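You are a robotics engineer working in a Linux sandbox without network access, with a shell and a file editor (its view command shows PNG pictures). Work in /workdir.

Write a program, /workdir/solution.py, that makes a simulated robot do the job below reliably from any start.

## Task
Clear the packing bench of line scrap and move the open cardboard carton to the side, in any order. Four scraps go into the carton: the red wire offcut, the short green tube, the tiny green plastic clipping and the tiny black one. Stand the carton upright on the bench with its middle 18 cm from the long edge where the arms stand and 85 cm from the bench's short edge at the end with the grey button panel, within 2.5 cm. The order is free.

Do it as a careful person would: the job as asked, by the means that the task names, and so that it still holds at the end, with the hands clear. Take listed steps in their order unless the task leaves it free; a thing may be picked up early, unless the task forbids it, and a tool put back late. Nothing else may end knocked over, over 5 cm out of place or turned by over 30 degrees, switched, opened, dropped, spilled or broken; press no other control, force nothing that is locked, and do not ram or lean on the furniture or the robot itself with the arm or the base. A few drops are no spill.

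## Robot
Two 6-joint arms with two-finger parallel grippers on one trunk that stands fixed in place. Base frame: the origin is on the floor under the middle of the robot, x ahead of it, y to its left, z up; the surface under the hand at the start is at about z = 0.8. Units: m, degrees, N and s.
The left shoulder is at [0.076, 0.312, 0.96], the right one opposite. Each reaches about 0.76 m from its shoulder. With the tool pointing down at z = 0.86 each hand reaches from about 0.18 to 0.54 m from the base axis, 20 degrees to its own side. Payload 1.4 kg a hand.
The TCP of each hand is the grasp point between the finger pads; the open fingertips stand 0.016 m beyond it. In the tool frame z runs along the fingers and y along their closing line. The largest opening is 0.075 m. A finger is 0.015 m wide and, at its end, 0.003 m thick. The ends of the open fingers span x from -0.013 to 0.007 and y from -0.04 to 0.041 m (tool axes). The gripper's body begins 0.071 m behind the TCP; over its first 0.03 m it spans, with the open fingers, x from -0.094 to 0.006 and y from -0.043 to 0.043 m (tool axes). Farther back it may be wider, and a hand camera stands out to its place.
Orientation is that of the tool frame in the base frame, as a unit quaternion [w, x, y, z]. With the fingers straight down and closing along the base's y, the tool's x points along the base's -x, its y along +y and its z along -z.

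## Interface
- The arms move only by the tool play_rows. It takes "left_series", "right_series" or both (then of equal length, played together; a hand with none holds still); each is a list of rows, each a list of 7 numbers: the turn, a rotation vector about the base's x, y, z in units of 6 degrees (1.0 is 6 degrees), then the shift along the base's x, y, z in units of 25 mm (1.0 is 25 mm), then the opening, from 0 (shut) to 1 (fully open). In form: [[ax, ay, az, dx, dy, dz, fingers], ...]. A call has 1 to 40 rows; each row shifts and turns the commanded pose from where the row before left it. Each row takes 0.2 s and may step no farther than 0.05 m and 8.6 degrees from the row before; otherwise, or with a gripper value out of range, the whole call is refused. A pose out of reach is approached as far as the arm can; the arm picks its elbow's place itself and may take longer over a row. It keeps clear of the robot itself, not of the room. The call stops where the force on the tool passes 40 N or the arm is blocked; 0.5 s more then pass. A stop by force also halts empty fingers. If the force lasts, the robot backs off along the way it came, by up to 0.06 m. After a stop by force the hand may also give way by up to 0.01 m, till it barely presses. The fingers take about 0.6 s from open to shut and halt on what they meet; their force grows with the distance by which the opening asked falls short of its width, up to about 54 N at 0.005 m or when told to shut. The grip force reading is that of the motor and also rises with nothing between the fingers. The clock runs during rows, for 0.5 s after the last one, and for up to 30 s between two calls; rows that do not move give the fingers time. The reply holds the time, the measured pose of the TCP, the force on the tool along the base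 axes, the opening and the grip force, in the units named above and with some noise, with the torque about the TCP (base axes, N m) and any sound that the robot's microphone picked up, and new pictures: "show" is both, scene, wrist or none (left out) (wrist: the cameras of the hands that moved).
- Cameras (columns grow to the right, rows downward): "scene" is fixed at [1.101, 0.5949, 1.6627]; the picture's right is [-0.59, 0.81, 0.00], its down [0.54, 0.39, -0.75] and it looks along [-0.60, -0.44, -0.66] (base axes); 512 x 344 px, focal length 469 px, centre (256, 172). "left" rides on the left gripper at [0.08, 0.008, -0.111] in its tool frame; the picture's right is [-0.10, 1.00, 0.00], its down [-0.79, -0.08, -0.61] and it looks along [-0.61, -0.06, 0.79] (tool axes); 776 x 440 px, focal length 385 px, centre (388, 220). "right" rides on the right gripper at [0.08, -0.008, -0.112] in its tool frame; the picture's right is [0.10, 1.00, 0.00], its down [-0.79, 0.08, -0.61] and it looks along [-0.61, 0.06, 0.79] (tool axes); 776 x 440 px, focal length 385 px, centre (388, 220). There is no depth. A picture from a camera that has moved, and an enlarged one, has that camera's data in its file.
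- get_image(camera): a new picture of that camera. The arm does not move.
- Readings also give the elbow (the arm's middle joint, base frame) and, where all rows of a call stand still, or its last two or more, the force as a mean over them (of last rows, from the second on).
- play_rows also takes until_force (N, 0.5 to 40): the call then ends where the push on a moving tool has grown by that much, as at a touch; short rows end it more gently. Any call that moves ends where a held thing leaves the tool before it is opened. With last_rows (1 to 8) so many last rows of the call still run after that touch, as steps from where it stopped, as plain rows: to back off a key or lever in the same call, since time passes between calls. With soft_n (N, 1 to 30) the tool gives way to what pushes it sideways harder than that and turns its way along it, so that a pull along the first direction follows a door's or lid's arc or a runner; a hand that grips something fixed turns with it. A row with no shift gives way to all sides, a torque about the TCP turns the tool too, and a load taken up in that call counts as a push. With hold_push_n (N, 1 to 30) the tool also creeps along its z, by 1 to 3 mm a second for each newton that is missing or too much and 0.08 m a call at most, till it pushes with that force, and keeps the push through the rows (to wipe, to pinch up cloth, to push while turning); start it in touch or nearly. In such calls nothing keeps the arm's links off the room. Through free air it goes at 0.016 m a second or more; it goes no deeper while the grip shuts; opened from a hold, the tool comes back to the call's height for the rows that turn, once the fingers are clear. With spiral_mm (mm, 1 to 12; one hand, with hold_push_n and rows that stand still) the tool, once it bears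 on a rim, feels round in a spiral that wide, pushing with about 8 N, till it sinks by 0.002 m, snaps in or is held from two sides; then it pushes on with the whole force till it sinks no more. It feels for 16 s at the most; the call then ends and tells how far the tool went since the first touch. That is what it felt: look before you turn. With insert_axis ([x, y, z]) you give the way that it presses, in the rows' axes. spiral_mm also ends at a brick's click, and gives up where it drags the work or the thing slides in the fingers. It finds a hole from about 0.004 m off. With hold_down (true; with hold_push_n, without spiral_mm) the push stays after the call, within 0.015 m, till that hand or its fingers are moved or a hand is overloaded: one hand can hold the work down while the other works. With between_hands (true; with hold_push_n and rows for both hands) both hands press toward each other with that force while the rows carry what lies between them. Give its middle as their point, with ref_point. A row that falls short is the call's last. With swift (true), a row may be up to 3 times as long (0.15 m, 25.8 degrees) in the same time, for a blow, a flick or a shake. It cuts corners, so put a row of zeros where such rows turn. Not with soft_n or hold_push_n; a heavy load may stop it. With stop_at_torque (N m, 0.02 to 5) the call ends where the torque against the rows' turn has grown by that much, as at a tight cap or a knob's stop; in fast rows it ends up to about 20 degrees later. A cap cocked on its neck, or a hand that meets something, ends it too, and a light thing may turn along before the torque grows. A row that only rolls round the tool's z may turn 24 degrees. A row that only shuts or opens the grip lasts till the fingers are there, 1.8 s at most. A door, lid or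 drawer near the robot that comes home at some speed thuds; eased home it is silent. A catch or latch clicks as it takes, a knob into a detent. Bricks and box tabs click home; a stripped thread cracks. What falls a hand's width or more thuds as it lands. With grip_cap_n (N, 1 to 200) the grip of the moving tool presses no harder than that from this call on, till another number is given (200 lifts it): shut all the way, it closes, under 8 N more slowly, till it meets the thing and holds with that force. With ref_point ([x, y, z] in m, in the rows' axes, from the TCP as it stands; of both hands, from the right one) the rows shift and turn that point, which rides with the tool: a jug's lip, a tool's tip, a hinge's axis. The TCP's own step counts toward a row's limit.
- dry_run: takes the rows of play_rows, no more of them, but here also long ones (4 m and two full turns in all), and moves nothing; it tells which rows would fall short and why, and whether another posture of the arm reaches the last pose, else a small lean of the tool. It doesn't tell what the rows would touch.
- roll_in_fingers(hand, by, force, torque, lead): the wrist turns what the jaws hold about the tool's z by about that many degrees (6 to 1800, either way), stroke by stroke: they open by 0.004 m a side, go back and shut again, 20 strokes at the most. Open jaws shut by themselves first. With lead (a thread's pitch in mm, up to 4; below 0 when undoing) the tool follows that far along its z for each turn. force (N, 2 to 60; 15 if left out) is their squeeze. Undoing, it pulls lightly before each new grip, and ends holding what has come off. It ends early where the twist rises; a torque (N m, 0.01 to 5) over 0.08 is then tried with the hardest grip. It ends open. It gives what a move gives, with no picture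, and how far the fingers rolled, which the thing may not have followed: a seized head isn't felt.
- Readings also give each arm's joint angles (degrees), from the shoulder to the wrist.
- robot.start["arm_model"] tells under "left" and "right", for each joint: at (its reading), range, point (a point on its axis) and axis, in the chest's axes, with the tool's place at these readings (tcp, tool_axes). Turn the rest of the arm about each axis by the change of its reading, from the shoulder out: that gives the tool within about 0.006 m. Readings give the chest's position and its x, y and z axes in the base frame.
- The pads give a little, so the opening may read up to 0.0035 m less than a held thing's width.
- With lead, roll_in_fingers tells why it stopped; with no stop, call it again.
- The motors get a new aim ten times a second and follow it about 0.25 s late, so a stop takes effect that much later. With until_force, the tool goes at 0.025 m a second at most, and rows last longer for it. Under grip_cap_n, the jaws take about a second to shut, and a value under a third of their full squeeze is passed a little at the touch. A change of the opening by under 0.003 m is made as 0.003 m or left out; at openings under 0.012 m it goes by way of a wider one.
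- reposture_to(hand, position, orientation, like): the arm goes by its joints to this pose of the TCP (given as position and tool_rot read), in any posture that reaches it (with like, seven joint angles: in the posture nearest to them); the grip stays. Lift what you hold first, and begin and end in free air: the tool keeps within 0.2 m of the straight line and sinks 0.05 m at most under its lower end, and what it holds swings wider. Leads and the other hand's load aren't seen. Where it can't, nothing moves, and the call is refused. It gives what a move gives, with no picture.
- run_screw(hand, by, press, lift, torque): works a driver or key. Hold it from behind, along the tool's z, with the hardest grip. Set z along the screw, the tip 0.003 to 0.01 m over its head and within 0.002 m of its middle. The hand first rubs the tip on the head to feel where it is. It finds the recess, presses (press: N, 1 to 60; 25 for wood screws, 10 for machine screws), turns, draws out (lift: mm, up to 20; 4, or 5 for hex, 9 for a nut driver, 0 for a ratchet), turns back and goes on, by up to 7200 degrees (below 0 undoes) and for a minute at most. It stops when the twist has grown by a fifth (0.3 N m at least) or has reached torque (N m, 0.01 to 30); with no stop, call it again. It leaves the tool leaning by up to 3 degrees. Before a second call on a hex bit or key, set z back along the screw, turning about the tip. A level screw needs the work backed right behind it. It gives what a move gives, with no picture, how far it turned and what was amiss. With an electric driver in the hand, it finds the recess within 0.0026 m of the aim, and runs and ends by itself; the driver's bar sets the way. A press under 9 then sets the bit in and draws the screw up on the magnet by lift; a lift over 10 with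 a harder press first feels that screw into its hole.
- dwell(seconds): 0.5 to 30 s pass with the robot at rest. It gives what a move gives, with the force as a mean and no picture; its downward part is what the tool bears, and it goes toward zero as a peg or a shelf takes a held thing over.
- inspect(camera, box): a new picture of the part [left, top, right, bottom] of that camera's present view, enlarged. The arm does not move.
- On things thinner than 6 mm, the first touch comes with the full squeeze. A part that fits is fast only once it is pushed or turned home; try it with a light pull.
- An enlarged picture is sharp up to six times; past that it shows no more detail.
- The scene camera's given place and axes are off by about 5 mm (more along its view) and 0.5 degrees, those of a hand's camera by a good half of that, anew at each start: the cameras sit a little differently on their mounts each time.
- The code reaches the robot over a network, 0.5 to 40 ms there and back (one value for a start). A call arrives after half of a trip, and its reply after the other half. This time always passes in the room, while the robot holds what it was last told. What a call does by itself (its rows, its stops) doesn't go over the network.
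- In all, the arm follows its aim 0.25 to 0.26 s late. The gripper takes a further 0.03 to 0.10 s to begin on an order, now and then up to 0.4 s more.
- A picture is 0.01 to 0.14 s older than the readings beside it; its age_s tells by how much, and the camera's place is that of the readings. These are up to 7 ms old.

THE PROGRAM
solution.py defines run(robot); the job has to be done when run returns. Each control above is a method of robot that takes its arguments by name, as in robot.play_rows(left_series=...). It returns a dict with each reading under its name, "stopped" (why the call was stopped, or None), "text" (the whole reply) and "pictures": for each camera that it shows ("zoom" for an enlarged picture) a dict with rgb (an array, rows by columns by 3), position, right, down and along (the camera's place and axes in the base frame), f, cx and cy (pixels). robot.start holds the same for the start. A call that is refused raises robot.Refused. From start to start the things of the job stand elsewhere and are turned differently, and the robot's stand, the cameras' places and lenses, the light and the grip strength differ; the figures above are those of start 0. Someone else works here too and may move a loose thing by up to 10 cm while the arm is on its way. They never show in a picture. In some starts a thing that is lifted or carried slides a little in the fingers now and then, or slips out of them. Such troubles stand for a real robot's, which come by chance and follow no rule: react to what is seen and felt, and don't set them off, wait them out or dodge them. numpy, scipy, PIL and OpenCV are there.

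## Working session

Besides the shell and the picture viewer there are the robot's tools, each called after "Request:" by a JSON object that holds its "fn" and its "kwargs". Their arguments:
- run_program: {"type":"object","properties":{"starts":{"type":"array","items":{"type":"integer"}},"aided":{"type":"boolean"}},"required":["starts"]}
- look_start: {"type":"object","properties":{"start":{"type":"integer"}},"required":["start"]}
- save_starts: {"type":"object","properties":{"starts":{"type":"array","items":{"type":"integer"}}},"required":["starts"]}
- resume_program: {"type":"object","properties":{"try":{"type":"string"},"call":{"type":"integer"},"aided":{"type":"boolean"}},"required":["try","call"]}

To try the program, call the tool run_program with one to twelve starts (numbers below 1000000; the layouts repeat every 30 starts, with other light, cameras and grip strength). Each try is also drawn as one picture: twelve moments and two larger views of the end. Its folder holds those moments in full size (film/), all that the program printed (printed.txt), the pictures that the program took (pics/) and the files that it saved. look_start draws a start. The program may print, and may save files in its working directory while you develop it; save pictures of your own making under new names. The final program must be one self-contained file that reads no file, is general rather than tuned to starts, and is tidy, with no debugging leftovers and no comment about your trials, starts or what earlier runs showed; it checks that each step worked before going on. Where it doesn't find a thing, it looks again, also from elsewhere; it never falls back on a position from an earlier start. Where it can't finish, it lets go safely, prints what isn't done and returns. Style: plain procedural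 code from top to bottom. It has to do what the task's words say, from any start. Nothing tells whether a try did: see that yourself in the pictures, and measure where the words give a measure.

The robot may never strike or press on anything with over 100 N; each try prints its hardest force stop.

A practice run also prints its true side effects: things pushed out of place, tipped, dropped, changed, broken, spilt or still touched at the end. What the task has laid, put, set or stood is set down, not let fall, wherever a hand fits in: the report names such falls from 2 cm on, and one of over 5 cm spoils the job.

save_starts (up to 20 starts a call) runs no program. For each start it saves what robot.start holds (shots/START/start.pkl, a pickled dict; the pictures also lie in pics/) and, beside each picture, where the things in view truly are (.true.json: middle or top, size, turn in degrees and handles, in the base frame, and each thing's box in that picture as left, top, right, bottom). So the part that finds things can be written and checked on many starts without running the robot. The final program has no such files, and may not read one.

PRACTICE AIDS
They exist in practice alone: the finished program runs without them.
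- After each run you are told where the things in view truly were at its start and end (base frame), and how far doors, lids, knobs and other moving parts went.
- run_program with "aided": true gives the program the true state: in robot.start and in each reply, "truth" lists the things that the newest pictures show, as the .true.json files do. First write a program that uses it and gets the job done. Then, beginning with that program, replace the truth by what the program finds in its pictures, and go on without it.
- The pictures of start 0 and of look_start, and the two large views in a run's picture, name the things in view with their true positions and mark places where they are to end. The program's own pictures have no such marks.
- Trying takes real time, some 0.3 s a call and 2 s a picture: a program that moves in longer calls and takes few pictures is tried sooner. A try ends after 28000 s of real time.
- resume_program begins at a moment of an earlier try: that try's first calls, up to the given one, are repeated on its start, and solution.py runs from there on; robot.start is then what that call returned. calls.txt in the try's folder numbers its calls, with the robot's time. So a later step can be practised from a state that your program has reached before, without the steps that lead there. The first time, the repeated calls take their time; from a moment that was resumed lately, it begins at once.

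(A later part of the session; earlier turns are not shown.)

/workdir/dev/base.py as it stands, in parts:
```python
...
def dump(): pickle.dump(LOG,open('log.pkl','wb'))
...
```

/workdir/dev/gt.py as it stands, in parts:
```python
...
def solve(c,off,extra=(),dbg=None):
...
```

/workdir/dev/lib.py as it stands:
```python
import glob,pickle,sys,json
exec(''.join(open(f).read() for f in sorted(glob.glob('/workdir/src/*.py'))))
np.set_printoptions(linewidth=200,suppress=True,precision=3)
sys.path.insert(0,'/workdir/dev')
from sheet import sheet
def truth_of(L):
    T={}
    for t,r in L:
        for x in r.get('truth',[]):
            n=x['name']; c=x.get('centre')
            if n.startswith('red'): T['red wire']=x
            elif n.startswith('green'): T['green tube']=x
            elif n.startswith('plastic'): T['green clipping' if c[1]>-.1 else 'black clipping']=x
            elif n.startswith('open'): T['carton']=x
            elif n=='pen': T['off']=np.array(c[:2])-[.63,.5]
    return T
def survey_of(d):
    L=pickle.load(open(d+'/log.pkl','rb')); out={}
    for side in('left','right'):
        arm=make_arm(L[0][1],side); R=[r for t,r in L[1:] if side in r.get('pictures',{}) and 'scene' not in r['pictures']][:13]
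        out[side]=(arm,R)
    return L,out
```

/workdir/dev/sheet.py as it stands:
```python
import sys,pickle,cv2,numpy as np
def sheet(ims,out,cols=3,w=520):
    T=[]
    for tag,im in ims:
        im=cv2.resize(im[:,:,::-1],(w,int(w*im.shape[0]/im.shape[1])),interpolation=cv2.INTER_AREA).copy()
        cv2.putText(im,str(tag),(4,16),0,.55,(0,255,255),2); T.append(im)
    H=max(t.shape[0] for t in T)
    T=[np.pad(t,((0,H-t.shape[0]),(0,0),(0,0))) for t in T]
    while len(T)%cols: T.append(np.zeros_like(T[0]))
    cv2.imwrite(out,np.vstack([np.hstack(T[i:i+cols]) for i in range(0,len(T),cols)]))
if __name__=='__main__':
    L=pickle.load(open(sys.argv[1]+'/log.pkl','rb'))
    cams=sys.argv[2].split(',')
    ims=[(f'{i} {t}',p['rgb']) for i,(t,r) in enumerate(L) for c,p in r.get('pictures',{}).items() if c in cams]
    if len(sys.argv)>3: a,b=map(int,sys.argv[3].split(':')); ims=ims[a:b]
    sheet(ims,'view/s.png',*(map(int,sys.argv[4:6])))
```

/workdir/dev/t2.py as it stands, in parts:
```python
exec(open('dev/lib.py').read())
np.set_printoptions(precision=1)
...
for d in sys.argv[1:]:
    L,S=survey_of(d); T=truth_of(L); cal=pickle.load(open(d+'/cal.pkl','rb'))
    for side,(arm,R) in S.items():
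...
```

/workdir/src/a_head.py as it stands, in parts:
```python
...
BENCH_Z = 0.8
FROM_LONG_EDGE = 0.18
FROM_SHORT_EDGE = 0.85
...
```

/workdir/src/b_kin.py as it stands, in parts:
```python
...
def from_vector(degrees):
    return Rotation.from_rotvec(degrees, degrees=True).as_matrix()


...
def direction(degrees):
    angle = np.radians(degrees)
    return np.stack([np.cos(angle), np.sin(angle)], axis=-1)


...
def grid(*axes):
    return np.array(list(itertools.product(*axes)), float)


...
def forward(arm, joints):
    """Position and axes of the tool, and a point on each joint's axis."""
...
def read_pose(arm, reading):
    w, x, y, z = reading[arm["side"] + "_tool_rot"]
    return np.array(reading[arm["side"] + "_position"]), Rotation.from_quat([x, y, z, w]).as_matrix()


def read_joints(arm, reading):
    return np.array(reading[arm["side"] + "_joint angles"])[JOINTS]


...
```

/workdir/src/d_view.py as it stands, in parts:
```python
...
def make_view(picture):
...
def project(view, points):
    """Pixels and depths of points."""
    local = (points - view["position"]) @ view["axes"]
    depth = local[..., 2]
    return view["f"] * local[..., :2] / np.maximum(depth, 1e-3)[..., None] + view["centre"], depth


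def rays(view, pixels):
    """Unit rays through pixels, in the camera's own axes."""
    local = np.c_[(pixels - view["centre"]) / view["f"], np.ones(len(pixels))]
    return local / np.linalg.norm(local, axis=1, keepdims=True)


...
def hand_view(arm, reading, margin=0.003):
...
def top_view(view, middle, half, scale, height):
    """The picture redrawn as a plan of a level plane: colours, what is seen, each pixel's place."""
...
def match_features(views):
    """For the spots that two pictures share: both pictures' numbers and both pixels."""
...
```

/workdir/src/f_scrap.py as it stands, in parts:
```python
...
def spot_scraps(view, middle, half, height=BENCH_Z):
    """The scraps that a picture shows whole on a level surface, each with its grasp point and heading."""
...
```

View /workdir/view/s.png

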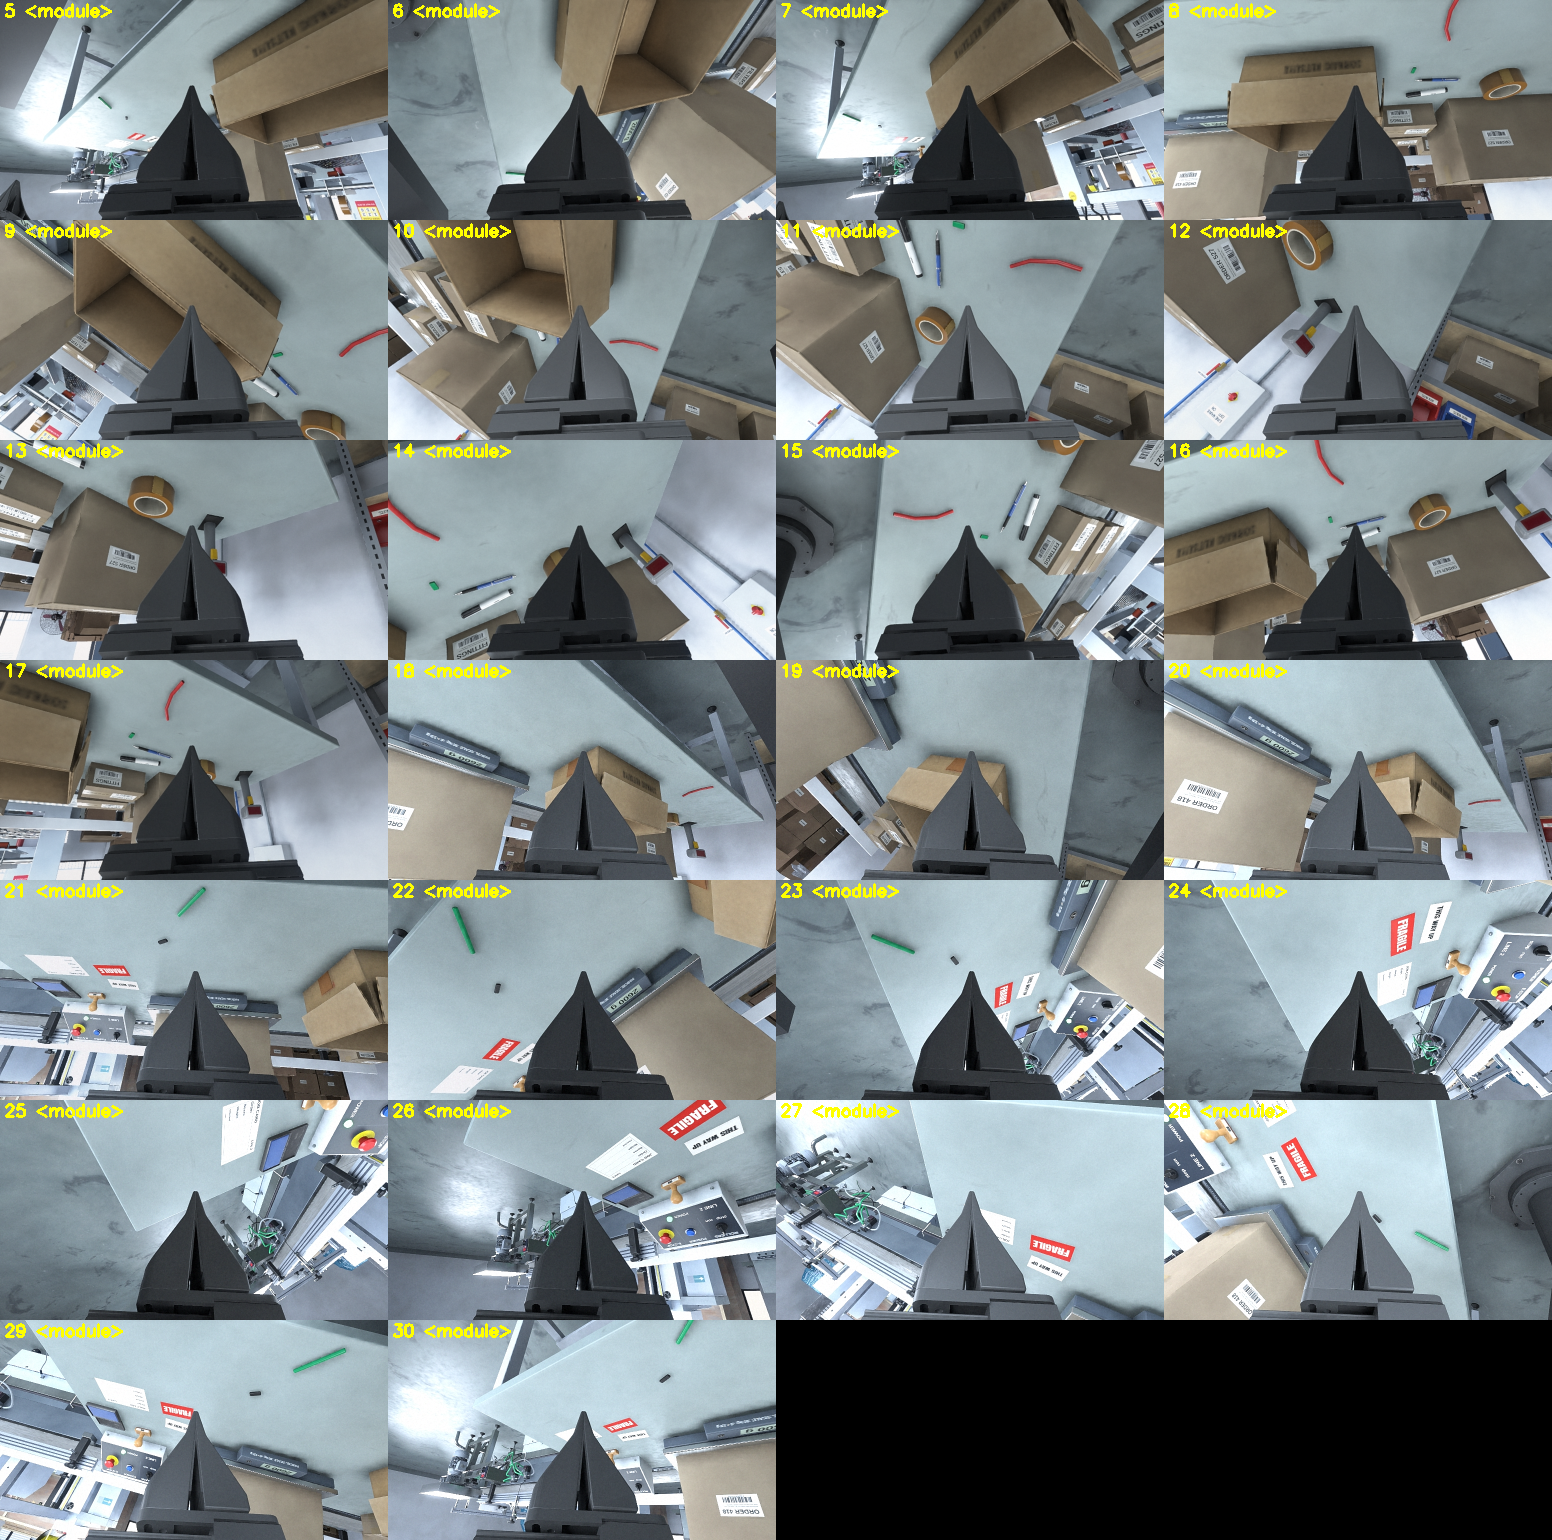

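```bash
cd /workdir && cat > src/e_bench.py <<'E'


# ---------------------------------------------------------------- finding the bench's edges

def edge_strength(views, middle, half, scale):
    """A plan of how sharply the colour changes along x and along y, as the pictures agree on it."""
    total, count = 0.0, 0.0
    for view in views:
        colours, seen, places = top_view(view, middle, half, scale, BENCH_Z)
        light = np.log(cv2.GaussianBlur(colours.astype(np.float32), (0, 0), 1) + 12)
        along_x, along_y = (np.linalg.norm(slope, axis=-1) for slope in np.gradient(light, axis=(0, 1)))
        sharp = np.maximum(np.stack([along_x - along_y, along_y - along_x]), 0)
        distance = np.linalg.norm(places - view["position"][:2], axis=-1)
        weight = ndimage.binary_erosion(seen, iterations=3) / (1 + (distance / 0.3) ** 4)
        total = total + weight * sharp / (sharp + 0.04)
        count = count + weight
    return total, count


def find_goal(views):
    """The carton's place and the bench's heading, from the corner at the button panel's end; or None."""
    middle, half, scale = np.array([0.47, -0.76]), np.array([0.3, 0.44]), 0.002
    total, count = edge_strength(views, middle, half, scale)

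    def best_line(across, origin, angles, offsets, stretch):
        lines = grid(angles, offsets)
        normal, course = direction(lines[:, 0] + 90 * across), direction(lines[:, 0] + 90 * (1 - across))
        feet = origin + lines[:, 1:] * normal
        cells = ((feet[:, None] + stretch[:, None] * course[:, None] - middle + half) / scale).T
        strength, seen = (ndimage.map_coordinates(plan, cells, order=1).mean(axis=0) for plan in (total[across], count))
        score = strength / (seen + 0.2)
        return lines[score.argmax(), 0], feet[score.argmax()], score.max()

    angle, foot, long_score = best_line(0, np.array([0.35, -0.6]), np.arange(-8, 8, 0.2),
                                        np.arange(-0.14, 0.14, 0.001), np.linspace(-0.27, 0.27, 80))
    _, corner, short_score = best_line(1, foot, [angle], np.arange(-0.55, -0.2, 0.001), np.linspace(0.01, 0.2, 60))
    print(angle, corner, long_score, short_score)
    return corner + FROM_LONG_EDGE * direction(angle) + FROM_SHORT_EDGE * direction(angle + 90), angle
E
cat > dev/t3.py <<'E'
exec(open('dev/lib.py').read())
ims=[]
for d in sys.argv[1:]:
    L,S=survey_of(d); T=truth_of(L); cal=pickle.load(open(d+'/cal.pkl','rb'))
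    arm,R=S['right']; arm['offsets'],arm['mount']=cal['right']; V=[hand_view(arm,r) for r in R]
    g,a=find_goal(V); print(d,'   goal err mm',(g-T['off']-[.5,-.15])*1e3,a)
    t,c=edge_strength(V,np.array([0.47, -0.76]), np.array([0.3, 0.44]), 0.002)
    im=np.uint8(np.clip(np.dstack([t[0]/(c+.2),t[1]/(c+.2),c/20])*400,0,255)); ims.append((d[9:],im))
sheet(ims,'view/s.png',4,440)
E
python3 dev/t3.py runs/007_start*
```

```text
7.105427357601002e-15 [ 0.318 -1.062] 0.6589151965389866 0.26642645521435526
runs/007_start13    goal err mm [ -2. -12.] 7.105427357601002e-15
-0.39999999999999325 [ 0.313 -0.958] 0.5754654764097515 0.4395283995567582
runs/007_start18    goal err mm [-1.569 -9.024] -0.39999999999999325
-0.39999999999999325 [ 0.415 -1.007] 0.4913922024221576 0.42619634476892215
runs/007_start2    goal err mm [ 1.087 -8.742] -0.39999999999999325
7.105427357601002e-15 [ 0.268 -0.958] 0.6705391945103895 0.4696491891202989
runs/007_start21    goal err mm [-2. -8.] 7.105427357601002e-15
0.2000000000000064 [ 0.32  -1.014] 0.5971925183643714 0.32381191672855775
runs/007_start24    goal err mm [ -2.523 -13.483] 0.2000000000000064
0.40000000000000746 [ 0.325 -0.906] 0.6753166056767395 0.5982794233729469
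runs/007_start25    goal err mm [-0.802 -4.945] 0.40000000000000746
7.105427357601002e-15 [ 0.27  -1.014] 0.641252575005705 0.2976629894383965
runs/007_start26    goal err mm [  0. -14.] 7.105427357601002e-15
0.6000000000000085 [ 0.326 -1.009] 0.6077844597685875 0.28156921722820627
runs/007_start28    goal err mm [-2.626 -7.432] 0.6000000000000085
-0.7999999999999936 [ 0.312 -0.962] 0.6518083585673873 0.4571775127366471
runs/007_start7    goal err mm [  3.799 -14.1  ] -0.7999999999999936
-0.7999999999999936 [ 0.361 -1.058] 0.531754633603909 0.24321611238671823
runs/007_start9    goal err mm [  2.454 -10.789] -0.7999999999999936
```

View /workdir/view/s.png

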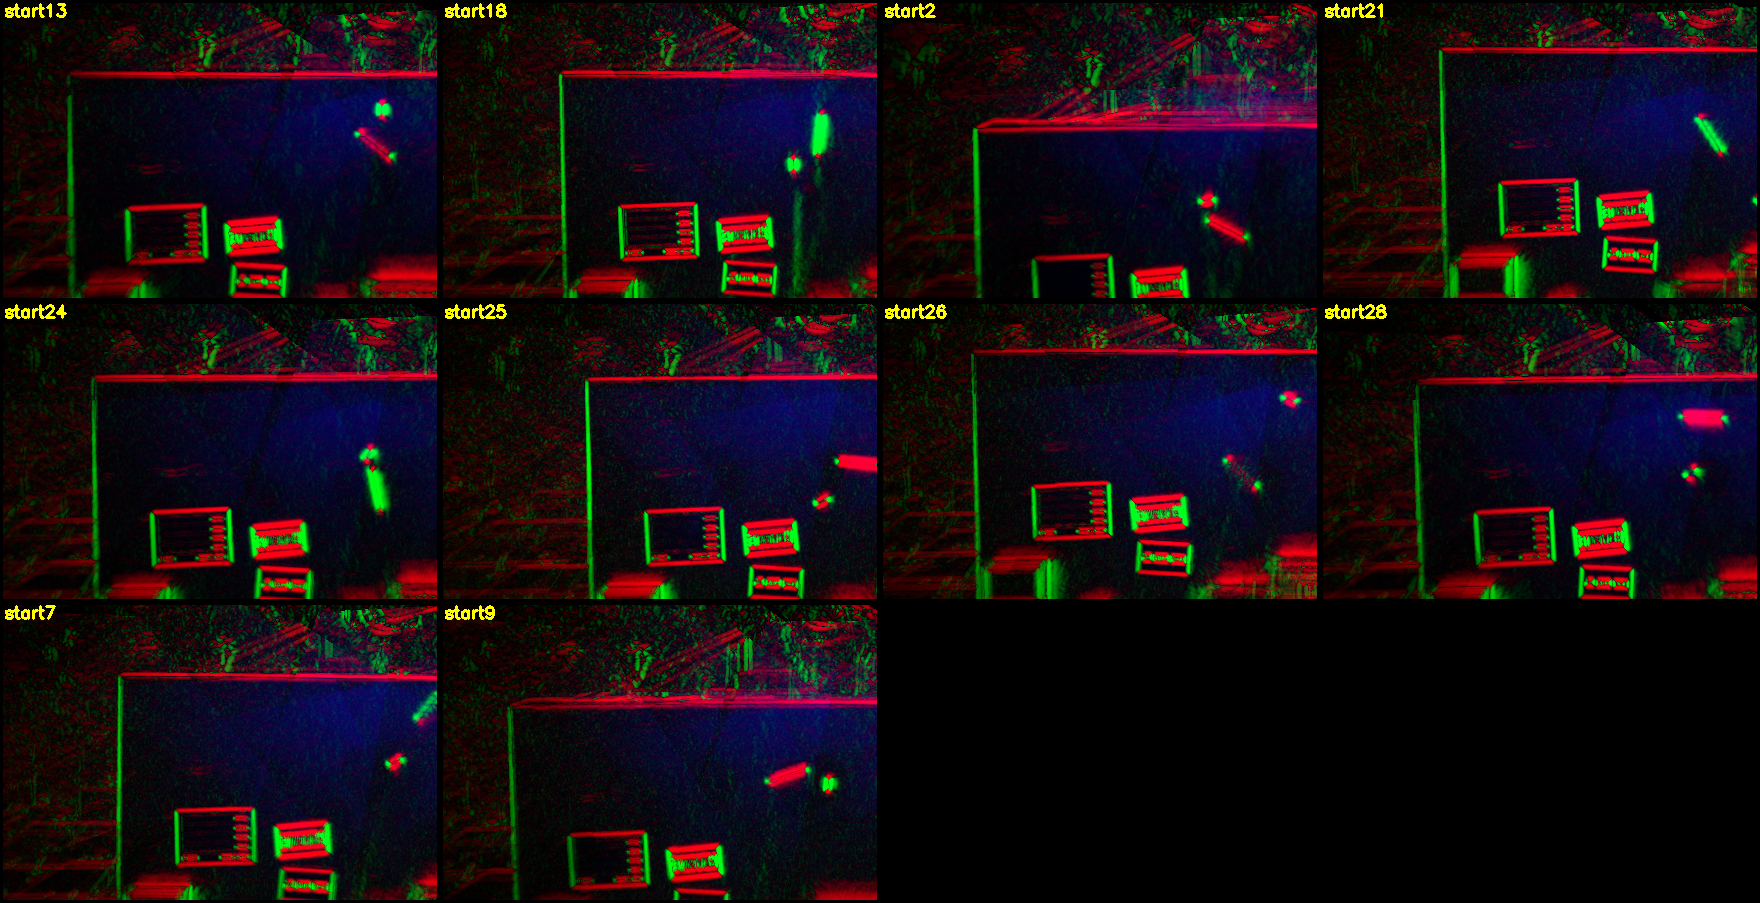

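```bash
cd /workdir && cat > dev/t4.py <<'E'
exec(open('dev/lib.py').read())
np.set_printoptions(precision=0,nanstr='  .')
for d in sys.argv[1:]:
    L,S=survey_of(d); T=truth_of(L); cal=pickle.load(open(d+'/cal.pkl','rb'))
    arm,R=S['right']; arm['offsets'],arm['mount']=cal['right']; V=[hand_view(arm,r) for r in R]
    o=[]
    for v in V:
        c,seen,pl=top_view(v,T['off']+[.38,-1.0],[.04,.03],.0005,.8)
        g=np.linalg.norm(np.gradient(np.log(c+12.),axis=1),axis=-1)
        rows=seen.all(1)
        o.append((ndimage.gaussian_filter1d(g[rows].mean(0),2).argmax()*.5-30) if rows.sum()>30 else np.nan)
    print(d[9:].ljust(9),np.array(o),np.round(arm['offsets'],1).tolist(),np.round(arm['mount'][:3]*1e3,1).tolist())
print(np.array([v['position'] for v in V]).T*100)
E
python3 dev/t4.py runs/007_start*; cat dev/fit.py dev/gt.py | head -120
```

```text
start13   [   .    .    .    .    .    .    .    .  -8. -12.    .    . -12.] [-0.0, 0.5, 0.3, -1.8, 0.1, 0.4] [3.8, -1.9, -5.9]
start18   [  .   .   .   .   .   .   . -9. -8. -6.   .   . -8.] [-0.0, 0.7, 0.2, -0.6, 2.3, -2.0] [1.6, -1.1, -2.6]
start2    [   .    .    .    .    .    .    .    . -10. -10.    .  -8. -10.] [0.0, 0.8, 0.6, 0.6, -1.1, 2.0] [-0.6, -2.8, -2.5]
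start21   [  .   .   .   .   .   .   . -9. -8. -6.   .   . -6.] [-0.0, 0.8, 0.4, -1.6, 0.8, -0.3] [4.2, -1.3, -4.8]
start24   [   .    .    .    .    .    .    . -16. -14. -13.    .    . -14.] [0.0, 0.7, 0.4, -3.5, -0.8, 1.7] [2.0, -1.6, -5.9]
start25   [  .   .   .   .   .   .   . -7. -6. -6.   .   . -6.] [0.0, 0.6, 0.5, 2.4, -1.3, 2.6] [0.7, -1.0, 0.4]
start26   [   .    .    .    .    .    .    . -14. -14. -11.    .    . -14.] [-0.0, 0.8, 0.6, 0.7, -0.3, -1.0] [2.0, -3.3, -2.5]
start28   [   .    .    .    .    .    .    .    .  -7. -10.    .    .  -6.] [0.0, 1.1, 0.4, -0.5, -2.3, 1.7] [0.0, -0.6, -3.0]
start7    [   .    .    .    .    .    .    . -12. -12. -10.    .    . -14.] [0.0, 0.6, 0.2, 1.1, 2.0, -0.3] [3.0, -1.4, -0.7]
start9    [   .    .    .    .    .    .    .    .  -9. -11.    .    .  -6.] [0.0, 0.9, 0.5, -0.6, -0.9, 3.9] [-2.0, -1.7, -2.7]
[[ 14.  32.  23.  13.  29.  38.  40.  35.  31.  23.  26.  16.  13.]
 [-25. -23. -38. -31. -20. -15. -35. -53. -54. -62. -64. -51. -36.]
 [113. 115. 112. 113. 116. 116. 116. 115. 112. 114. 115. 113. 113.]]
import sys,pickle,numpy as np
sys.path.insert(0,'dev')
from kin import *
from scipy.optimize import least_squares
np.set_printoptions(linewidth=200,suppress=True,precision=2)
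IDX=[0,1,3,4,5,6]
def torque(m,q):
    p,R,ax,pts=fk(m,q)
    coms=[((pts[1]+pts[3])/2,1.4,1),((pts[3]+pts[4])/2,1.0,3),((pts[4]+pts[5])/2,.45,4),(pts[6],.4,5),(p+R@[-.03,0,-.085],.7,6)]
    return np.array([sum(ms*9.81*np.cross(c-pts[j],[0,0,-1])@ax[j] for c,ms,k in coms if k>=j) for j in range(7)])
for d in sys.argv[1:]:
    L=pickle.load(open(d+'/log.pkl','rb')); m=L[0][1]['arm_model']['right']
    B=pickle.load(open(d+'/ba.pkl','rb'))
    prev=[m['at']]+[b[0] for b in B[:-1]]
    B=[(*b,np.sign(np.array(b[0])-pv)) for b,pv in zip(B,prev) if b[5]>=30]
    F0=[fk(m,b[0]) for b in B]; TQ=np.array([torque(m,b[0]) for b in B])
    def res(x,use):
        x=x*use; out=[]
        for b,f0,tq in zip(B,F0,TQ):
            q=np.array(b[0]); dq=np.zeros(7); dq[IDX]=x[:6]; dq[[1,3,4,5]]+=x[18:22]*tq[[1,3,4,5]]; dq[IDX]+=x[22:28]*b[-1][IDX]; dq[IDX]+=x[28:34]*np.radians(q-m['at'])[IDX]; dq[[5,6]]+=x[34:36]*np.tanh(tq[[5,6]]/.03)
            p,R=fk(m,q+dq)[:2]
            cp=f0[1].T@(b[1]-f0[0])+x[6:9]/1000; cR=f0[1].T@b[2]@rot(np.radians(x[9:12]))
            G=rot(np.radians(x[15:18])); o=np.array([.06,-.3,.92])
            pp=G@(p+R@cp-o)+o+x[12:15]/1000; RR=G@R@cR
            out+=[*((pp-b[3])*1000),*(np.degrees(rotvec(RR@b[4].T))*7)]
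        return np.r_[out,x[:6]/3,x[6:9]/3,x[9:12]/.3,x[12:15]/4,x[15:18]/.5,x[18:]/2]
    print(d,len(B),'tq range',TQ.min(0),TQ.max(0))
    for name,sel in (('offs',[(0,6)]),('+mount',[(0,12)]),('+base',[(0,18)]),('+grav',[(0,22)]),('+dir',[(0,28)]),('+gain',[(0,22),(28,34)]),('+lash',[(0,22),(34,36)]),('all',[(0,36)])):
        use=np.zeros(36)
        for a,b in sel: use[a:b]=1
        o=least_squares(res,np.zeros(36),args=(use,),max_nfev=6); r=o.fun[:6*len(B)].reshape(-1,6)
        print(name,'rms mm',np.sqrt((r[:,:3]**2).mean(0)),'deg',np.sqrt((r[:,3:]**2).mean(0))/7,'\n     ',*[o.x[a:b] for a,b in ((0,6),(6,9),(9,12),(12,15),(15,18),(18,22),(22,28),(28,34),(34,36)) if use[a]])
import sys,pickle,cv2,numpy as np
sys.path.insert(0,'dev')
from kin import *
from scipy.optimize import least_squares
from scipy.ndimage import map_coordinates, gaussian_filter
def rect(cx,cy,a,b,yaw):
    c,s=np.cos(np.radians(yaw)),np.sin(np.radians(yaw))
    return np.array([[cx+c*i*a/2-s*j*b/2,cy+s*i*a/2+c*j*b/2,0.8005] for i,j in((1,1),(-1,1),(-1,-1),(1,-1))])
def model(off):
    L=[rect(0.64,-0.64,.1,.06,-85),rect(0.73,-0.63,.1,.06,-94),rect(0.635,-0.81,.148,.105,-88)]
    return [l+[off[0],off[1],0] for l in L]
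def camR(c): 
    return Rot.from_matrix(np.array([c['right'],c['down'],c['along']]).T).as_matrix()
def proj(c,p,R,X):
    d=(X-p)@R; return np.c_[c['cx']+c['f']*d[:,0]/d[:,2],c['cy']+c['f']*d[:,1]/d[:,2]]
def solve(c,off,extra=(),dbg=None):
    im=c['rgb'].astype(np.float32); p0=np.array(c['position']); R0=camR(c); L=model(off)
    g=im.mean(2); red=(im[...,0]>1.6*im[...,1])&(im[...,0]>100)
    bench=np.median(g[:150]); 
    white=(im.min(2)>np.percentile(im.min(2),88)) 
    score=np.clip(gaussian_filter(im[...,0],2),0,255)
    dark=cv2.dilate(((im.max(2)<95)&(np.arange(440)[:,None]>150)).astype(np.uint8),np.ones((9,9)))>0
    P=[];N=[]
    for l in L:
        cen=l.mean(0)
        for a,b in zip(l,np.roll(l,-1,0)):
            for t in np.linspace(.12,.88,10):
                P.append(a+(b-a)*t); n=(a+b)/2-cen; N.append(n/np.linalg.norm(n))
    P=np.array(P);N=np.array(N)
    best=None
    for w in np.array(np.meshgrid(*[np.arange(-7,7.1,.7)]*2,np.arange(-6,6.1,2))).reshape(3,-1).T:
        R=R0@rot(np.radians(w)); ui=proj(c,p0,R,P-N*.004); uo=proj(c,p0,R,P+N*.004)
        s=np.clip(map_coordinates(score,ui.T[::-1],order=1,mode='nearest')-map_coordinates(score,uo.T[::-1],order=1,mode='nearest'),-30,30).sum()
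        if best is None or s>best[0]: best=(s,R)
    R=best[1]; p=p0.copy(); ch=gaussian_filter(im[...,0],.7)
    for reach in (7,4,2.5,2):
        u=proj(c,p,R,P); T=np.cross(N,[0,0,1]); tt=proj(c,p,R,P+T*.002)-u; n=np.c_[tt[:,1],-tt[:,0]]; n/=np.linalg.norm(n,axis=1)[:,None]
        n*=np.sign(((proj(c,p,R,P+N*.002)-u)*n).sum(1))[:,None]
        s=np.arange(-reach,reach+.01,.1); S=u[:,None]+n[:,None]*s[None,:,None]
        f=lambda S:map_coordinates(ch,[S[...,1],S[...,0]],order=3,mode='nearest')
        gr=f(S-n[:,None]*.7)-f(S+n[:,None]*.7); k=gr.argmax(1); U=S[np.arange(len(u)),k]
        ok=(gr.max(1)>10)&(k>0)&(k<len(s)-1)&(U[:,0]>3)&(U[:,0]<772)&(U[:,1]>3)&(U[:,1]<436)
        ok[ok]&=~dark[U[ok,1].astype(int),U[ok,0].astype(int)]
        if ok.sum()<40: return None
        def res(x): return np.r_[((proj(c,p0+x[:3],R@rot(x[3:]),P[ok])-U[ok]-.5)*n[ok]).sum(1),x[:3]/0.03]
        o=least_squares(res,np.r_[p-p0,0,0,0],loss='soft_l1',f_scale=.5); p=p0+o.x[:3]; R=R@rot(o.x[3:])
    cov=np.linalg.inv(o.jac.T@o.jac)
    return p,R,ok.sum(),np.sqrt(np.mean(o.fun**2)),np.sqrt(np.diag(cov))
if __name__=='__main__':
    d=sys.argv[1]; off=[float(x) for x in sys.argv[2:4]]
    out=[]
    for t,r in pickle.load(open(d+'/log.pkl','rb')):
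        if t[0]!='v': continue
        c=r['pictures']['right']; z=solve(c,off)
        if z is None: continue
        p,R,n,rms,sd=z
        out.append((t,r['right_joint angles'],c['position'],camR(c),p,R,n,rms,sd,r['right_position'],r['right_tool_rot']))
        if len(sys.argv)>4: print(t,np.round(r['right_joint angles']).astype(int),((p-c['position'])*1000).round(0),np.degrees(rotvec(R@camR(c).T)).round(1),n,rms.round(2))
    pickle.dump(out,open(d+'/gt.pkl','wb'))
```

```bash
cd /workdir && cat > dev/t5.py <<'E'
exec(open('dev/lib.py').read())
np.set_printoptions(precision=1,nanstr='  .')
def rect_fit(V,c,size,yaw):
    t,n=edge_strength(V,c,np.array([.1,.1]),.001); s=t/(n+.2)
    a,b=direction(yaw),direction(yaw+90); out=[]
    for u,w,h,k,ch in((a,b,size[0]/2,size[1]/2,1),(b,a,size[1]/2,size[0]/2,0)):
        e=[]
        for sg in(-1,1):
            o=np.arange(-.016,.016,.00025); P=(sg*h+o)[:,None,None]*u+np.linspace(-.8,.8,30)[:,None]*k*w
            e.append(o[ndimage.gaussian_filter1d(ndimage.map_coordinates(s[ch],((P+.1)/.001).T,order=1).mean(0),4).argmax()])
        out.append(e)
    return np.array(out)*1e3
for d in sys.argv[1:]:
    L,S=survey_of(d); T=truth_of(L); cal=pickle.load(open(d+'/cal.pkl','rb'))
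    arm,R=S['right']; arm['offsets'],arm['mount']=cal['right']; V=[hand_view(arm,r) for r in R]
    print(d[9:].ljust(9),'card (-y,-y,x,x)',rect_fit(V,T['off']+[.635,-.81],(.148,.105),-88).ravel(),'label',rect_fit(V,T['off']+[.64,-.64],(.1,.06),-85).ravel())
for t,r in L:
    for x in r.get('truth',[]):
        if 'bench' in x['name']: print(x);break
E
python3 dev/t5.py runs/007_start* | uniq
```

```text
start13   card (-y,-y,x,x) [ 5.8 10.5  0.5  2.5] label [ 3.8  5.   2.5 -0.5]
start18   card (-y,-y,x,x) [ 1.8  4.5 -2.7 -3. ] label [ 1.5  1.3 -2.2 -3.2]
start2    card (-y,-y,x,x) [2.  7.  0.8 2.8] label [ 2.   1.3  3.  -0.7]
start21   card (-y,-y,x,x) [ 0.8  4.  -0.2  0. ] label [ 1.3  0.5  0.3 -1.5]
start24   card (-y,-y,x,x) [ 5.5 11.   5.5  8. ] label [4.3 3.8 6.3 4.5]
start25   card (-y,-y,x,x) [0.  2.8 4.8 5.3] label [0.8 0.  3.8 2.5]
start26   card (-y,-y,x,x) [5.8 8.5 3.5 4. ] label [2.8 4.3 4.3 3. ]
start28   card (-y,-y,x,x) [0.3 3.  6.  6.5] label [ 0.3 -0.5  5.8  2.8]
start7    card (-y,-y,x,x) [ 8.  13.3  1.5  4.5] label [7.  6.3 4.3 4.3]
start9    card (-y,-y,x,x) [2.3 4.8 0.5 0. ] label [ 0.8  0.5  1.5 -1.2]
{'name': 'packing bench', 'top': [0.78, -0.025, 0.8], 'size': [2.01, 0.78], 'yaw': -90.0}
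```

```bash
cd /workdir && cat > dev/t6.py <<'E'
exec(open('dev/lib.py').read())
np.set_printoptions(precision=1)
M={}
for d in sys.argv[1:]:
    L,S=survey_of(d); T=truth_of(L); cal=pickle.load(open(d+'/cal.pkl','rb'))
    for side,(arm,R) in S.items():
        V=[hand_view(arm,r,margin=.008) for r in R]; m=match_features(V); M[d,side]=m
        arm['offsets'],arm['mount']=cal[side]; V=[hand_view(arm,r) for r in R]
        one,two=m[:,:2].T.astype(int); P=np.array([v['position'] for v in V]); A=np.array([v['axes'] for v in V])
        a=np.einsum('nij,nj->ni',A[one],rays(V[0],m[:,2:4])); b=np.einsum('nij,nj->ni',A[two],rays(V[0],m[:,4:]))
        n=np.cross(a,b); s=np.linalg.norm(n,axis=1); B=P[two]-P[one]
        t=(np.cross(B,b)*n).sum(1)/s**2; X=P[one]+t[:,None]*a; gap=np.abs((B*n).sum(1)/s)
        ok=(s>.15)&(gap<.0015)&(t>0)
        print(d[9:].ljust(8),side.ljust(5),np.histogram(X[ok,2],np.arange(.78,.8221,.002))[0])
pickle.dump(M,open('dev/matches.pkl','wb'))
E
python3 dev/t6.py runs/007_start*
```

```text
start13  left  [0 0 0 0 1 0 0 0 2 0 3 5 2 6 1 4 2 2 1 1 1]
start13  right [ 0  0  0  0  2  3  3  4 12 22 15 19 33  8 11  6  3  2  5  5  3]
start18  left  [0 0 0 0 0 0 0 0 0 1 0 1 5 2 2 3 3 4 5 3 3]
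start18  right [ 0  0  1  0  0  1  4 14  8 11  4 12 18  7  5  3  2  7  1  5  4]
start2   left  [0 0 0 0 0 1 0 3 6 3 6 6 6 4 2 1 2 2 2 2 0]
start2   right [ 1  0  0  1  1  3  5  7 10  8 15 17 14 12  7 11  6  9 10 13 14]
start21  left  [0 0 0 0 0 1 1 3 0 4 5 2 4 5 2 0 2 1 2 1 0]
start21  right [ 0  0  1  1  1  1  4  3 11 12 13 18 14 16  3  4  9  2  1  1  3]
start24  left  [0 0 0 1 0 2 1 2 5 1 5 8 2 4 4 0 1 4 2 4 4]
start24  right [ 1  0  0  0  1  0  1  0  3  9 24 17 24 34 18 14  3  6  8  5  6]
start25  left  [0 0 0 1 0 0 0 1 1 2 2 5 3 8 3 1 4 3 1 7 1]
start25  right [ 0  1  0  0  0  1  2  8  7  9  8 15  9  6  2  7  4  3  4  2  0]
start26  left  [0 0 0 0 0 0 0 0 1 5 2 8 6 7 6 4 3 7 3 4 7]
start26  right [ 0  0  0  0  1  1  0  3  7 15 16 19 23 29 28 16  9  4  5  7  6]
start28  left  [0 1 0 1 0 0 2 1 1 1 6 6 6 8 4 2 3 1 1 2 1]
start28  right [ 1  1  1  1  5  5 14 18 26 26 22 36 10  7  8  4  4 11 12 12 28]
start7   left  [0 0 0 0 0 1 0 0 3 3 4 3 3 4 3 3 4 0 2 0 0]
start7   right [ 0  0  0  0  0  0  0  1  1  3  3 13 14 10 12 17  5  3  1  1  7]
start9   left  [0 0 0 0 0 1 3 0 2 5 2 8 0 2 6 5 3 3 2 3 2]
start9   right [ 0  0  0  1  2  1  9  7 13  8 12  6 10 16 19  5  2  7  1  3  5]
```

```bash
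cd /workdir && cat > dev/t7.py <<'E'
exec(open('dev/lib.py').read())
np.set_printoptions(precision=1)
M=pickle.load(open('dev/matches.pkl','rb'))
def torque(arm,q):
    p,R,pts=forward(arm,q); rot=np.eye(3); ax=[]
    for a,s in zip(arm['axes'],from_vector(arm['axes']*(q-arm['home'])[:,None])): ax.append(rot@a); rot=rot@s
    w=p+R@arm['wrist']
    coms=[((pts[1]+pts[2])/2,1.4,1),((pts[2]+pts[3])/2,1.0,2),((pts[3]+w)/2,.45,3),(w,.4,4),(p+R@[-.03,0,-.085],.7,5)]
    return np.array([sum(ms*9.81*np.cross(c-pts[j],[0,0,-1])@ax[j] for c,ms,k in coms if k>=j) for j in range(6)])
def fit(arm,R,m,use,prior_mean=None):
    V=[make_view(r['pictures'][arm['side']]) for r in R]; Q=np.array([read_joints(arm,r) for r in R]); TQ=np.array([torque(arm,q) for q in Q])
    ahead=arm['home']*[0,1,1,1,1,0]; t0=torque(arm,ahead); DIR=np.sign(Q-np.roll(Q,1,0))
    on=[];
    for v,r,q in zip(V,R,Q):
        p,A,_=forward(arm,q); on.append(((v['position']-read_pose(arm,r)[0])@A,A.T@v['axes'],read_pose(arm,r)[0]-p))
    one,two=m[:,:2].T.astype(int); r1,r2=rays(V[0],m[:,2:4]),rays(V[0],m[:,4:])
    spread=np.array([0.4,0.4,0.5,3,3,3]+[.003]*3+[.25]*3+[0,.2,.2,.4,.4,0]+[.3]*6+[0,0,0,0,.3,.3]+[.01]*6+[.003])*use
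    def poses(g):
        x=g*spread; an=forward(arm,ahead+x[:6])[0]-forward(arm,ahead)[0]; P=[];AX=[]
        for q,tq,dr,o in zip(Q,TQ,DIR,on):
            p,A,_=forward(arm,q+x[:6]+x[12:18]*(tq-t0)+x[18:24]*dr+x[24:30]*np.tanh(tq/.03)+x[30:36]*(q-ahead)); P.append(p-an+o[2]+A@(o[0]+x[6:9])); AX.append(A@o[1]@from_vector(x[9:12]))
        return np.array(P),np.array(AX)
    def misses(g):
        P,A=poses(g); k=np.array([1,1,1+g[36]*spread[36]])
        a=np.einsum('nij,nj->ni',A[one],r1*k); b=np.einsum('nij,nj->ni',A[two],r2*k); B=P[two]-P[one]
        na,nb=np.cross(B,a),np.cross(B,b); return V[0]['f']*(na*b).sum(1)/np.sqrt((na**2).sum(1)+(nb**2).sum(1)+1e-12)
    pair=one*len(V)+two; g=np.zeros(37); E=np.eye(37)
    for width in (30,20,12,8,5,3,2,1.5,1.5,1.5):
        miss=misses(g); S=np.array([(misses(g+.01*e)-miss) if s else 0*miss for e,s in zip(E,spread)]).T/.01
        tr=1/(1+(miss/width)**2)**2; w=tr/width**2/(1+np.bincount(pair,tr)[pair]/15)
        g-=np.linalg.solve(S.T@(S*w[:,None])+E,S.T@(w*miss)+g)
    return g*spread,misses(g),poses(g)
if __name__=='__main__':
  for d in sys.argv[1:]:
    L,S=survey_of(d); T=truth_of(L); arm,R=S['right']; print(d)
    for name,sel in (('base',[]),('grav',[(12,18)]),('dir',[(18,24)]),('lash',[(24,30)]),('gain',[(30,36)]),('f',[(36,37)]),('all',[(12,37)])):
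        use=np.zeros(37); use[:12]=1
        for a,b in sel: use[a:b]=1
        x,ms,(P,A)=fit(arm,R,M[d,'right'],use)
        arm['offsets']=x[:6]; V=[hand_view(arm,r) for r in R]
        for v,p,a in zip(V,P,A): v['position']=p;v['axes']=a
        import io,contextlib
        with contextlib.redirect_stdout(io.StringIO()): g,a=find_goal(V)
        print('  ',name.ljust(5),(abs(ms)<.5).sum(),(abs(ms)<1).sum(),(abs(ms)<3).sum(),'goal',(g-T['off']-[.5,-.15])*1e3,*[np.round(x[a:b],3 if a>=30 else 2).tolist() for a,b in sel])
E
python3 dev/t7.py runs/007_start{13,24,7,25}
```

```text
runs/007_start13
   base  547 854 1153 goal [ -2. -12.]
   grav  699 966 1161 goal [-4.  2.] [0.0, 0.06, 0.26, 0.24, 0.57, 0.0]
   dir   699 1021 1162 goal [-4. -2.] [-0.13, 0.18, 0.07, -0.05, -0.11, 0.02]
   lash  549 869 1152 goal [ -2. -10.] [0.0, 0.0, 0.0, 0.0, 0.08, 0.17]
   gain  701 953 1159 goal [-2.  4.] [0.001, 0.006, -0.002, -0.016, -0.009, -0.001]
   f     545 855 1154 goal [ -2. -10.] [-0.002]
   all   860 1033 1161 goal [-4.  6.] [0.0, 0.03, 0.05, 0.22, 0.1, 0.0, -0.12, 0.04, 0.02, -0.05, -0.01, 0.0, 0.0, 0.0, 0.0, 0.0, 0.08, -0.1, 0.0, 0.0, -0.0, -0.01, -0.01, -0.0, -0.0]
runs/007_start24
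   base  717 1075 1335 goal [ -2.5 -13.5]
   grav  832 1142 1331 goal [-5.1 -4. ] [0.0, 0.04, 0.3, 0.15, 0.61, 0.0]
   dir   868 1137 1334 goal [-4.1 -9. ] [-0.11, 0.03, -0.02, -0.03, -0.11, 0.02]
   lash  713 1078 1335 goal [  0. -14.] [0.0, 0.0, 0.0, 0.0, 0.02, 0.02]
   gain  819 1149 1329 goal [-2.  2.] [0.002, 0.005, -0.002, -0.015, -0.013, 0.001]
   f     719 1075 1335 goal [ -2.5 -13.5] [-0.0]
   all   990 1200 1335 goal [-4.  2.] [0.0, 0.05, 0.08, 0.05, 0.15, 0.0, -0.12, -0.06, -0.08, -0.01, -0.03, 0.03, 0.0, 0.0, 0.0, 0.0, 0.01, -0.03, 0.0, 0.0, -0.0, -0.0, -0.01, 0.0, -0.0]
runs/007_start7
   base  296 418 523 goal [  2.1 -13.6]
   grav  325 430 526 goal [ 0.2 -6.5] [0.0, 0.05, 0.17, 0.14, 0.13, 0.0]
   dir   313 432 527 goal [ 0.1 -9.5] [-0.13, 0.07, 0.03, -0.01, -0.1, -0.04]
   lash  298 421 524 goal [  3.8 -15.1] [0.0, 0.0, 0.0, 0.0, -0.02, 0.08]
   gain  330 424 524 goal [ 2.2 -6.6] [-0.002, 0.004, -0.002, -0.009, -0.004, -0.001]
   f     298 418 523 goal [  3.8 -14.1] [-0.001]
   all   359 446 530 goal [-1.5 -1. ] [0.0, 0.04, 0.04, 0.16, 0.07, 0.0, -0.13, -0.08, -0.07, 0.01, -0.07, -0.07, 0.0, 0.0, 0.0, 0.0, 0.03, -0.03, -0.0, 0.0, -0.0, -0.0, -0.01, -0.0, 0.0]
runs/007_start25
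   base  370 576 766 goal [-0.8 -4.9]
   grav  427 604 765 goal [-4.7 -0.4] [0.0, 0.04, 0.31, 0.16, 0.07, 0.0]
   dir   513 660 768 goal [-3.7 -4.4] [-0.17, 0.02, -0.0, -0.03, -0.06, 0.03]
   lash  379 576 767 goal [-1.8 -8. ] [0.0, 0.0, 0.0, 0.0, -0.09, 0.06]
   gain  420 593 768 goal [-2.6 -2.9] [-0.008, -0.0, -0.003, -0.012, -0.001, -0.003]
   f     372 574 766 goal [-0.8 -4.9] [0.001]
   all   533 660 773 goal [-2.7 -0.4] [0.0, -0.03, 0.14, -0.11, 0.09, 0.0, -0.17, 0.04, 0.03, -0.02, -0.03, 0.01, 0.0, 0.0, 0.0, 0.0, -0.04, 0.06, -0.0, -0.0, -0.01, -0.0, -0.01, -0.0, -0.0]
```

```bash
cd /workdir && cat > dev/t8.py <<'E'
src=open('dev/t7.py').read().split("if __name__")[0]; exec(src)
import io,contextlib
out={}
for d in sys.argv[2:]:
    L,S=survey_of(d); T=truth_of(L); cal=pickle.load(open(d+'/cal.pkl','rb'))
    for side,(arm,R) in S.items():
      arm['offsets'],arm['mount']=cal[side]; V=[hand_view(arm,r) for r in R]
      k='green clipping' if side=='left' else 'black clipping'
      F=[(i,project(v,np.r_[f['at'],.804])[0]) for i,v in enumerate(V) for f in spot_scraps(v,T[k]['centre'][:2],.08) if f['name']==k and np.linalg.norm(f['at']-T[k]['centre'][:2])<.02]
      for name,sel in (('base',[]),('grav',[(12,18)]),('g+d1',[(12,19)]),('g+d',[(12,24)])):
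        use=np.zeros(37); use[:12]=1
        for a,b in sel: use[a:b]=1
        x,ms,(P,A)=fit(arm,R,M[d,side],use)
        for v,p,a in zip(V,P,A): v['position']=p;v['axes']=a
        g=np.zeros(2)
        if side=='right':
            with contextlib.redirect_stdout(io.StringIO()): g,a=find_goal(V)
            g=g-T['off']-[.5,-.15]
        Mx=np.zeros((3,3));b=np.zeros(3)
        for i,px in F:
            u=V[i]['axes']@rays(V[i],px[None])[0]; m=np.eye(3)-np.outer(u,u);Mx+=m;b+=m@V[i]['position']
        e=np.linalg.solve(Mx,b)-T[k]['centre']
        out.setdefault((side,name),[]).append(np.r_[(abs(ms)<.5).sum()/(abs(ms)<3).sum(),g*1e3,e*1e3,x[:6],x[6:9]*1e3,x[13:17],x[18:24]])
pickle.dump(out,open(sys.argv[1],'wb'))
E
(python3 dev/t8.py /tmp/a.pkl runs/007_start{2,7,9,13,18} & python3 dev/t8.py /tmp/b.pkl runs/007_start{21,24,25,26,28}; wait); python3 - <<'E'
import pickle,numpy as np
np.set_printoptions(precision=2,suppress=True,linewidth=220)
a,b=[pickle.load(open(f'/tmp/{x}.pkl','rb')) for x in 'ab']
for k in a:
    x=np.array(a[k]+b[k]); print(k)
    for f in (np.mean,np.std): y=f(x,0); print('  ',y[:1],y[1:3],y[3:6],y[6:12],y[12:15],y[15:19],y[19:])
E
```

```text
('left', 'base')
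   [0.49] [0. 0.] [ 2.81  1.08 -0.61] [ 0.    0.4   0.28 -0.12  0.01 -0.96] [ 0.34 -0.23 -1.98] [0. 0. 0. 0.] [0. 0. 0. 0. 0. 0.]
   [0.05] [0. 0.] [1.69 2.21 1.69] [0.   0.21 0.11 2.46 0.99 1.46] [1.68 1.1  2.09] [0. 0. 0. 0.] [0. 0. 0. 0. 0. 0.]
('left', 'grav')
   [0.55] [0. 0.] [-1.62 -0.38  0.84] [ 0.    0.08  0.17  0.43 -0.02 -1.  ] [-1.06 -0.37 -0.84] [0.05 0.22 0.1  0.18] [0. 0. 0. 0. 0. 0.]
   [0.06] [0. 0.] [2.52 1.56 2.29] [0.   0.11 0.09 2.48 1.   1.48] [1.38 1.13 1.75] [0.02 0.06 0.06 0.13] [0. 0. 0. 0. 0. 0.]
('left', 'g+d1')
   [0.61] [0. 0.] [-2.87 -0.77  2.97] [ 0.    0.12  0.19  0.43 -0.06 -1.  ] [-0.93 -0.53 -2.38] [0.05 0.18 0.08 0.35] [-0.09  0.    0.    0.    0.    0.  ]
   [0.06] [0. 0.] [2.55 1.58 2.59] [0.   0.09 0.06 2.43 1.01 1.48] [1.48 1.15 1.38] [0.01 0.05 0.05 0.1 ] [0.03 0.   0.   0.   0.   0.  ]
('left', 'g+d')
   [0.66] [0. 0.] [-1.24 -0.36  0.31] [ 0.    0.16  0.12  0.55 -0.02 -0.96] [-0.94 -0.62 -0.76] [0.05 0.06 0.1  0.16] [-0.13 -0.04 -0.03 -0.02 -0.08 -0.08]
   [0.04] [0. 0.] [2.52 1.9  3.47] [0.   0.17 0.08 2.39 1.03 1.48] [1.7  1.31 0.97] [0.02 0.05 0.07 0.09] [0.03 0.06 0.06 0.03 0.02 0.04]
('right', 'base')
   [0.53] [ -0.42 -10.25] [ 2.03 -1.24 -1.23] [ 0.    0.72  0.42 -0.38 -0.13  0.86] [ 1.46 -1.68 -3.02] [0. 0. 0. 0.] [0. 0. 0. 0. 0. 0.]
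   [0.03] [2.1  2.96] [1.51 0.71 2.35] [0.   0.16 0.13 1.61 1.41 1.71] [1.87 0.79 1.94] [0. 0. 0. 0.] [0. 0. 0. 0. 0. 0.]
('right', 'grav')
   [0.61] [-3.8  -1.29] [-2.21  1.13  0.49] [ 0.    0.23  0.25  0.27 -0.2   0.77] [-0.46 -1.7  -1.8 ] [0.05 0.26 0.15 0.27] [0. 0. 0. 0. 0. 0.]
   [0.02] [1.9  2.65] [1.38 0.8  2.25] [0.   0.19 0.06 1.61 1.4  1.72] [1.87 0.88 1.41] [0.01 0.06 0.07 0.18] [0. 0. 0. 0. 0. 0.]
('right', 'g+d1')
   [0.69] [-3.79 -2.29] [-2.31  1.07  1.42] [ 0.    0.39  0.27  0.18 -0.21  0.8 ] [-0.02 -1.6  -3.13] [0.05 0.21 0.11 0.44] [-0.09  0.    0.    0.    0.    0.  ]
   [0.05] [1.89 2.53] [1.13 0.72 2.07] [0.   0.21 0.07 1.63 1.41 1.73] [1.9  0.89 1.33] [0.01 0.05 0.08 0.23] [0.03 0.   0.   0.   0.   0.  ]
('right', 'g+d')
   [0.71] [-3.09  0.41] [-1.8   1.05 -0.24] [ 0.    0.37  0.2   0.5  -0.19  0.81] [-0.15 -1.62 -1.21] [0.05 0.09 0.06 0.3 ] [-0.12 -0.05 -0.05 -0.01 -0.08 -0.03]
   [0.04] [1.29 2.4 ] [1.22 0.78 2.53] [0.   0.21 0.09 1.57 1.4  1.71] [1.53 0.88 1.36] [0.01 0.05 0.07 0.18] [0.02 0.08 0.06 0.02 0.02 0.04]
```

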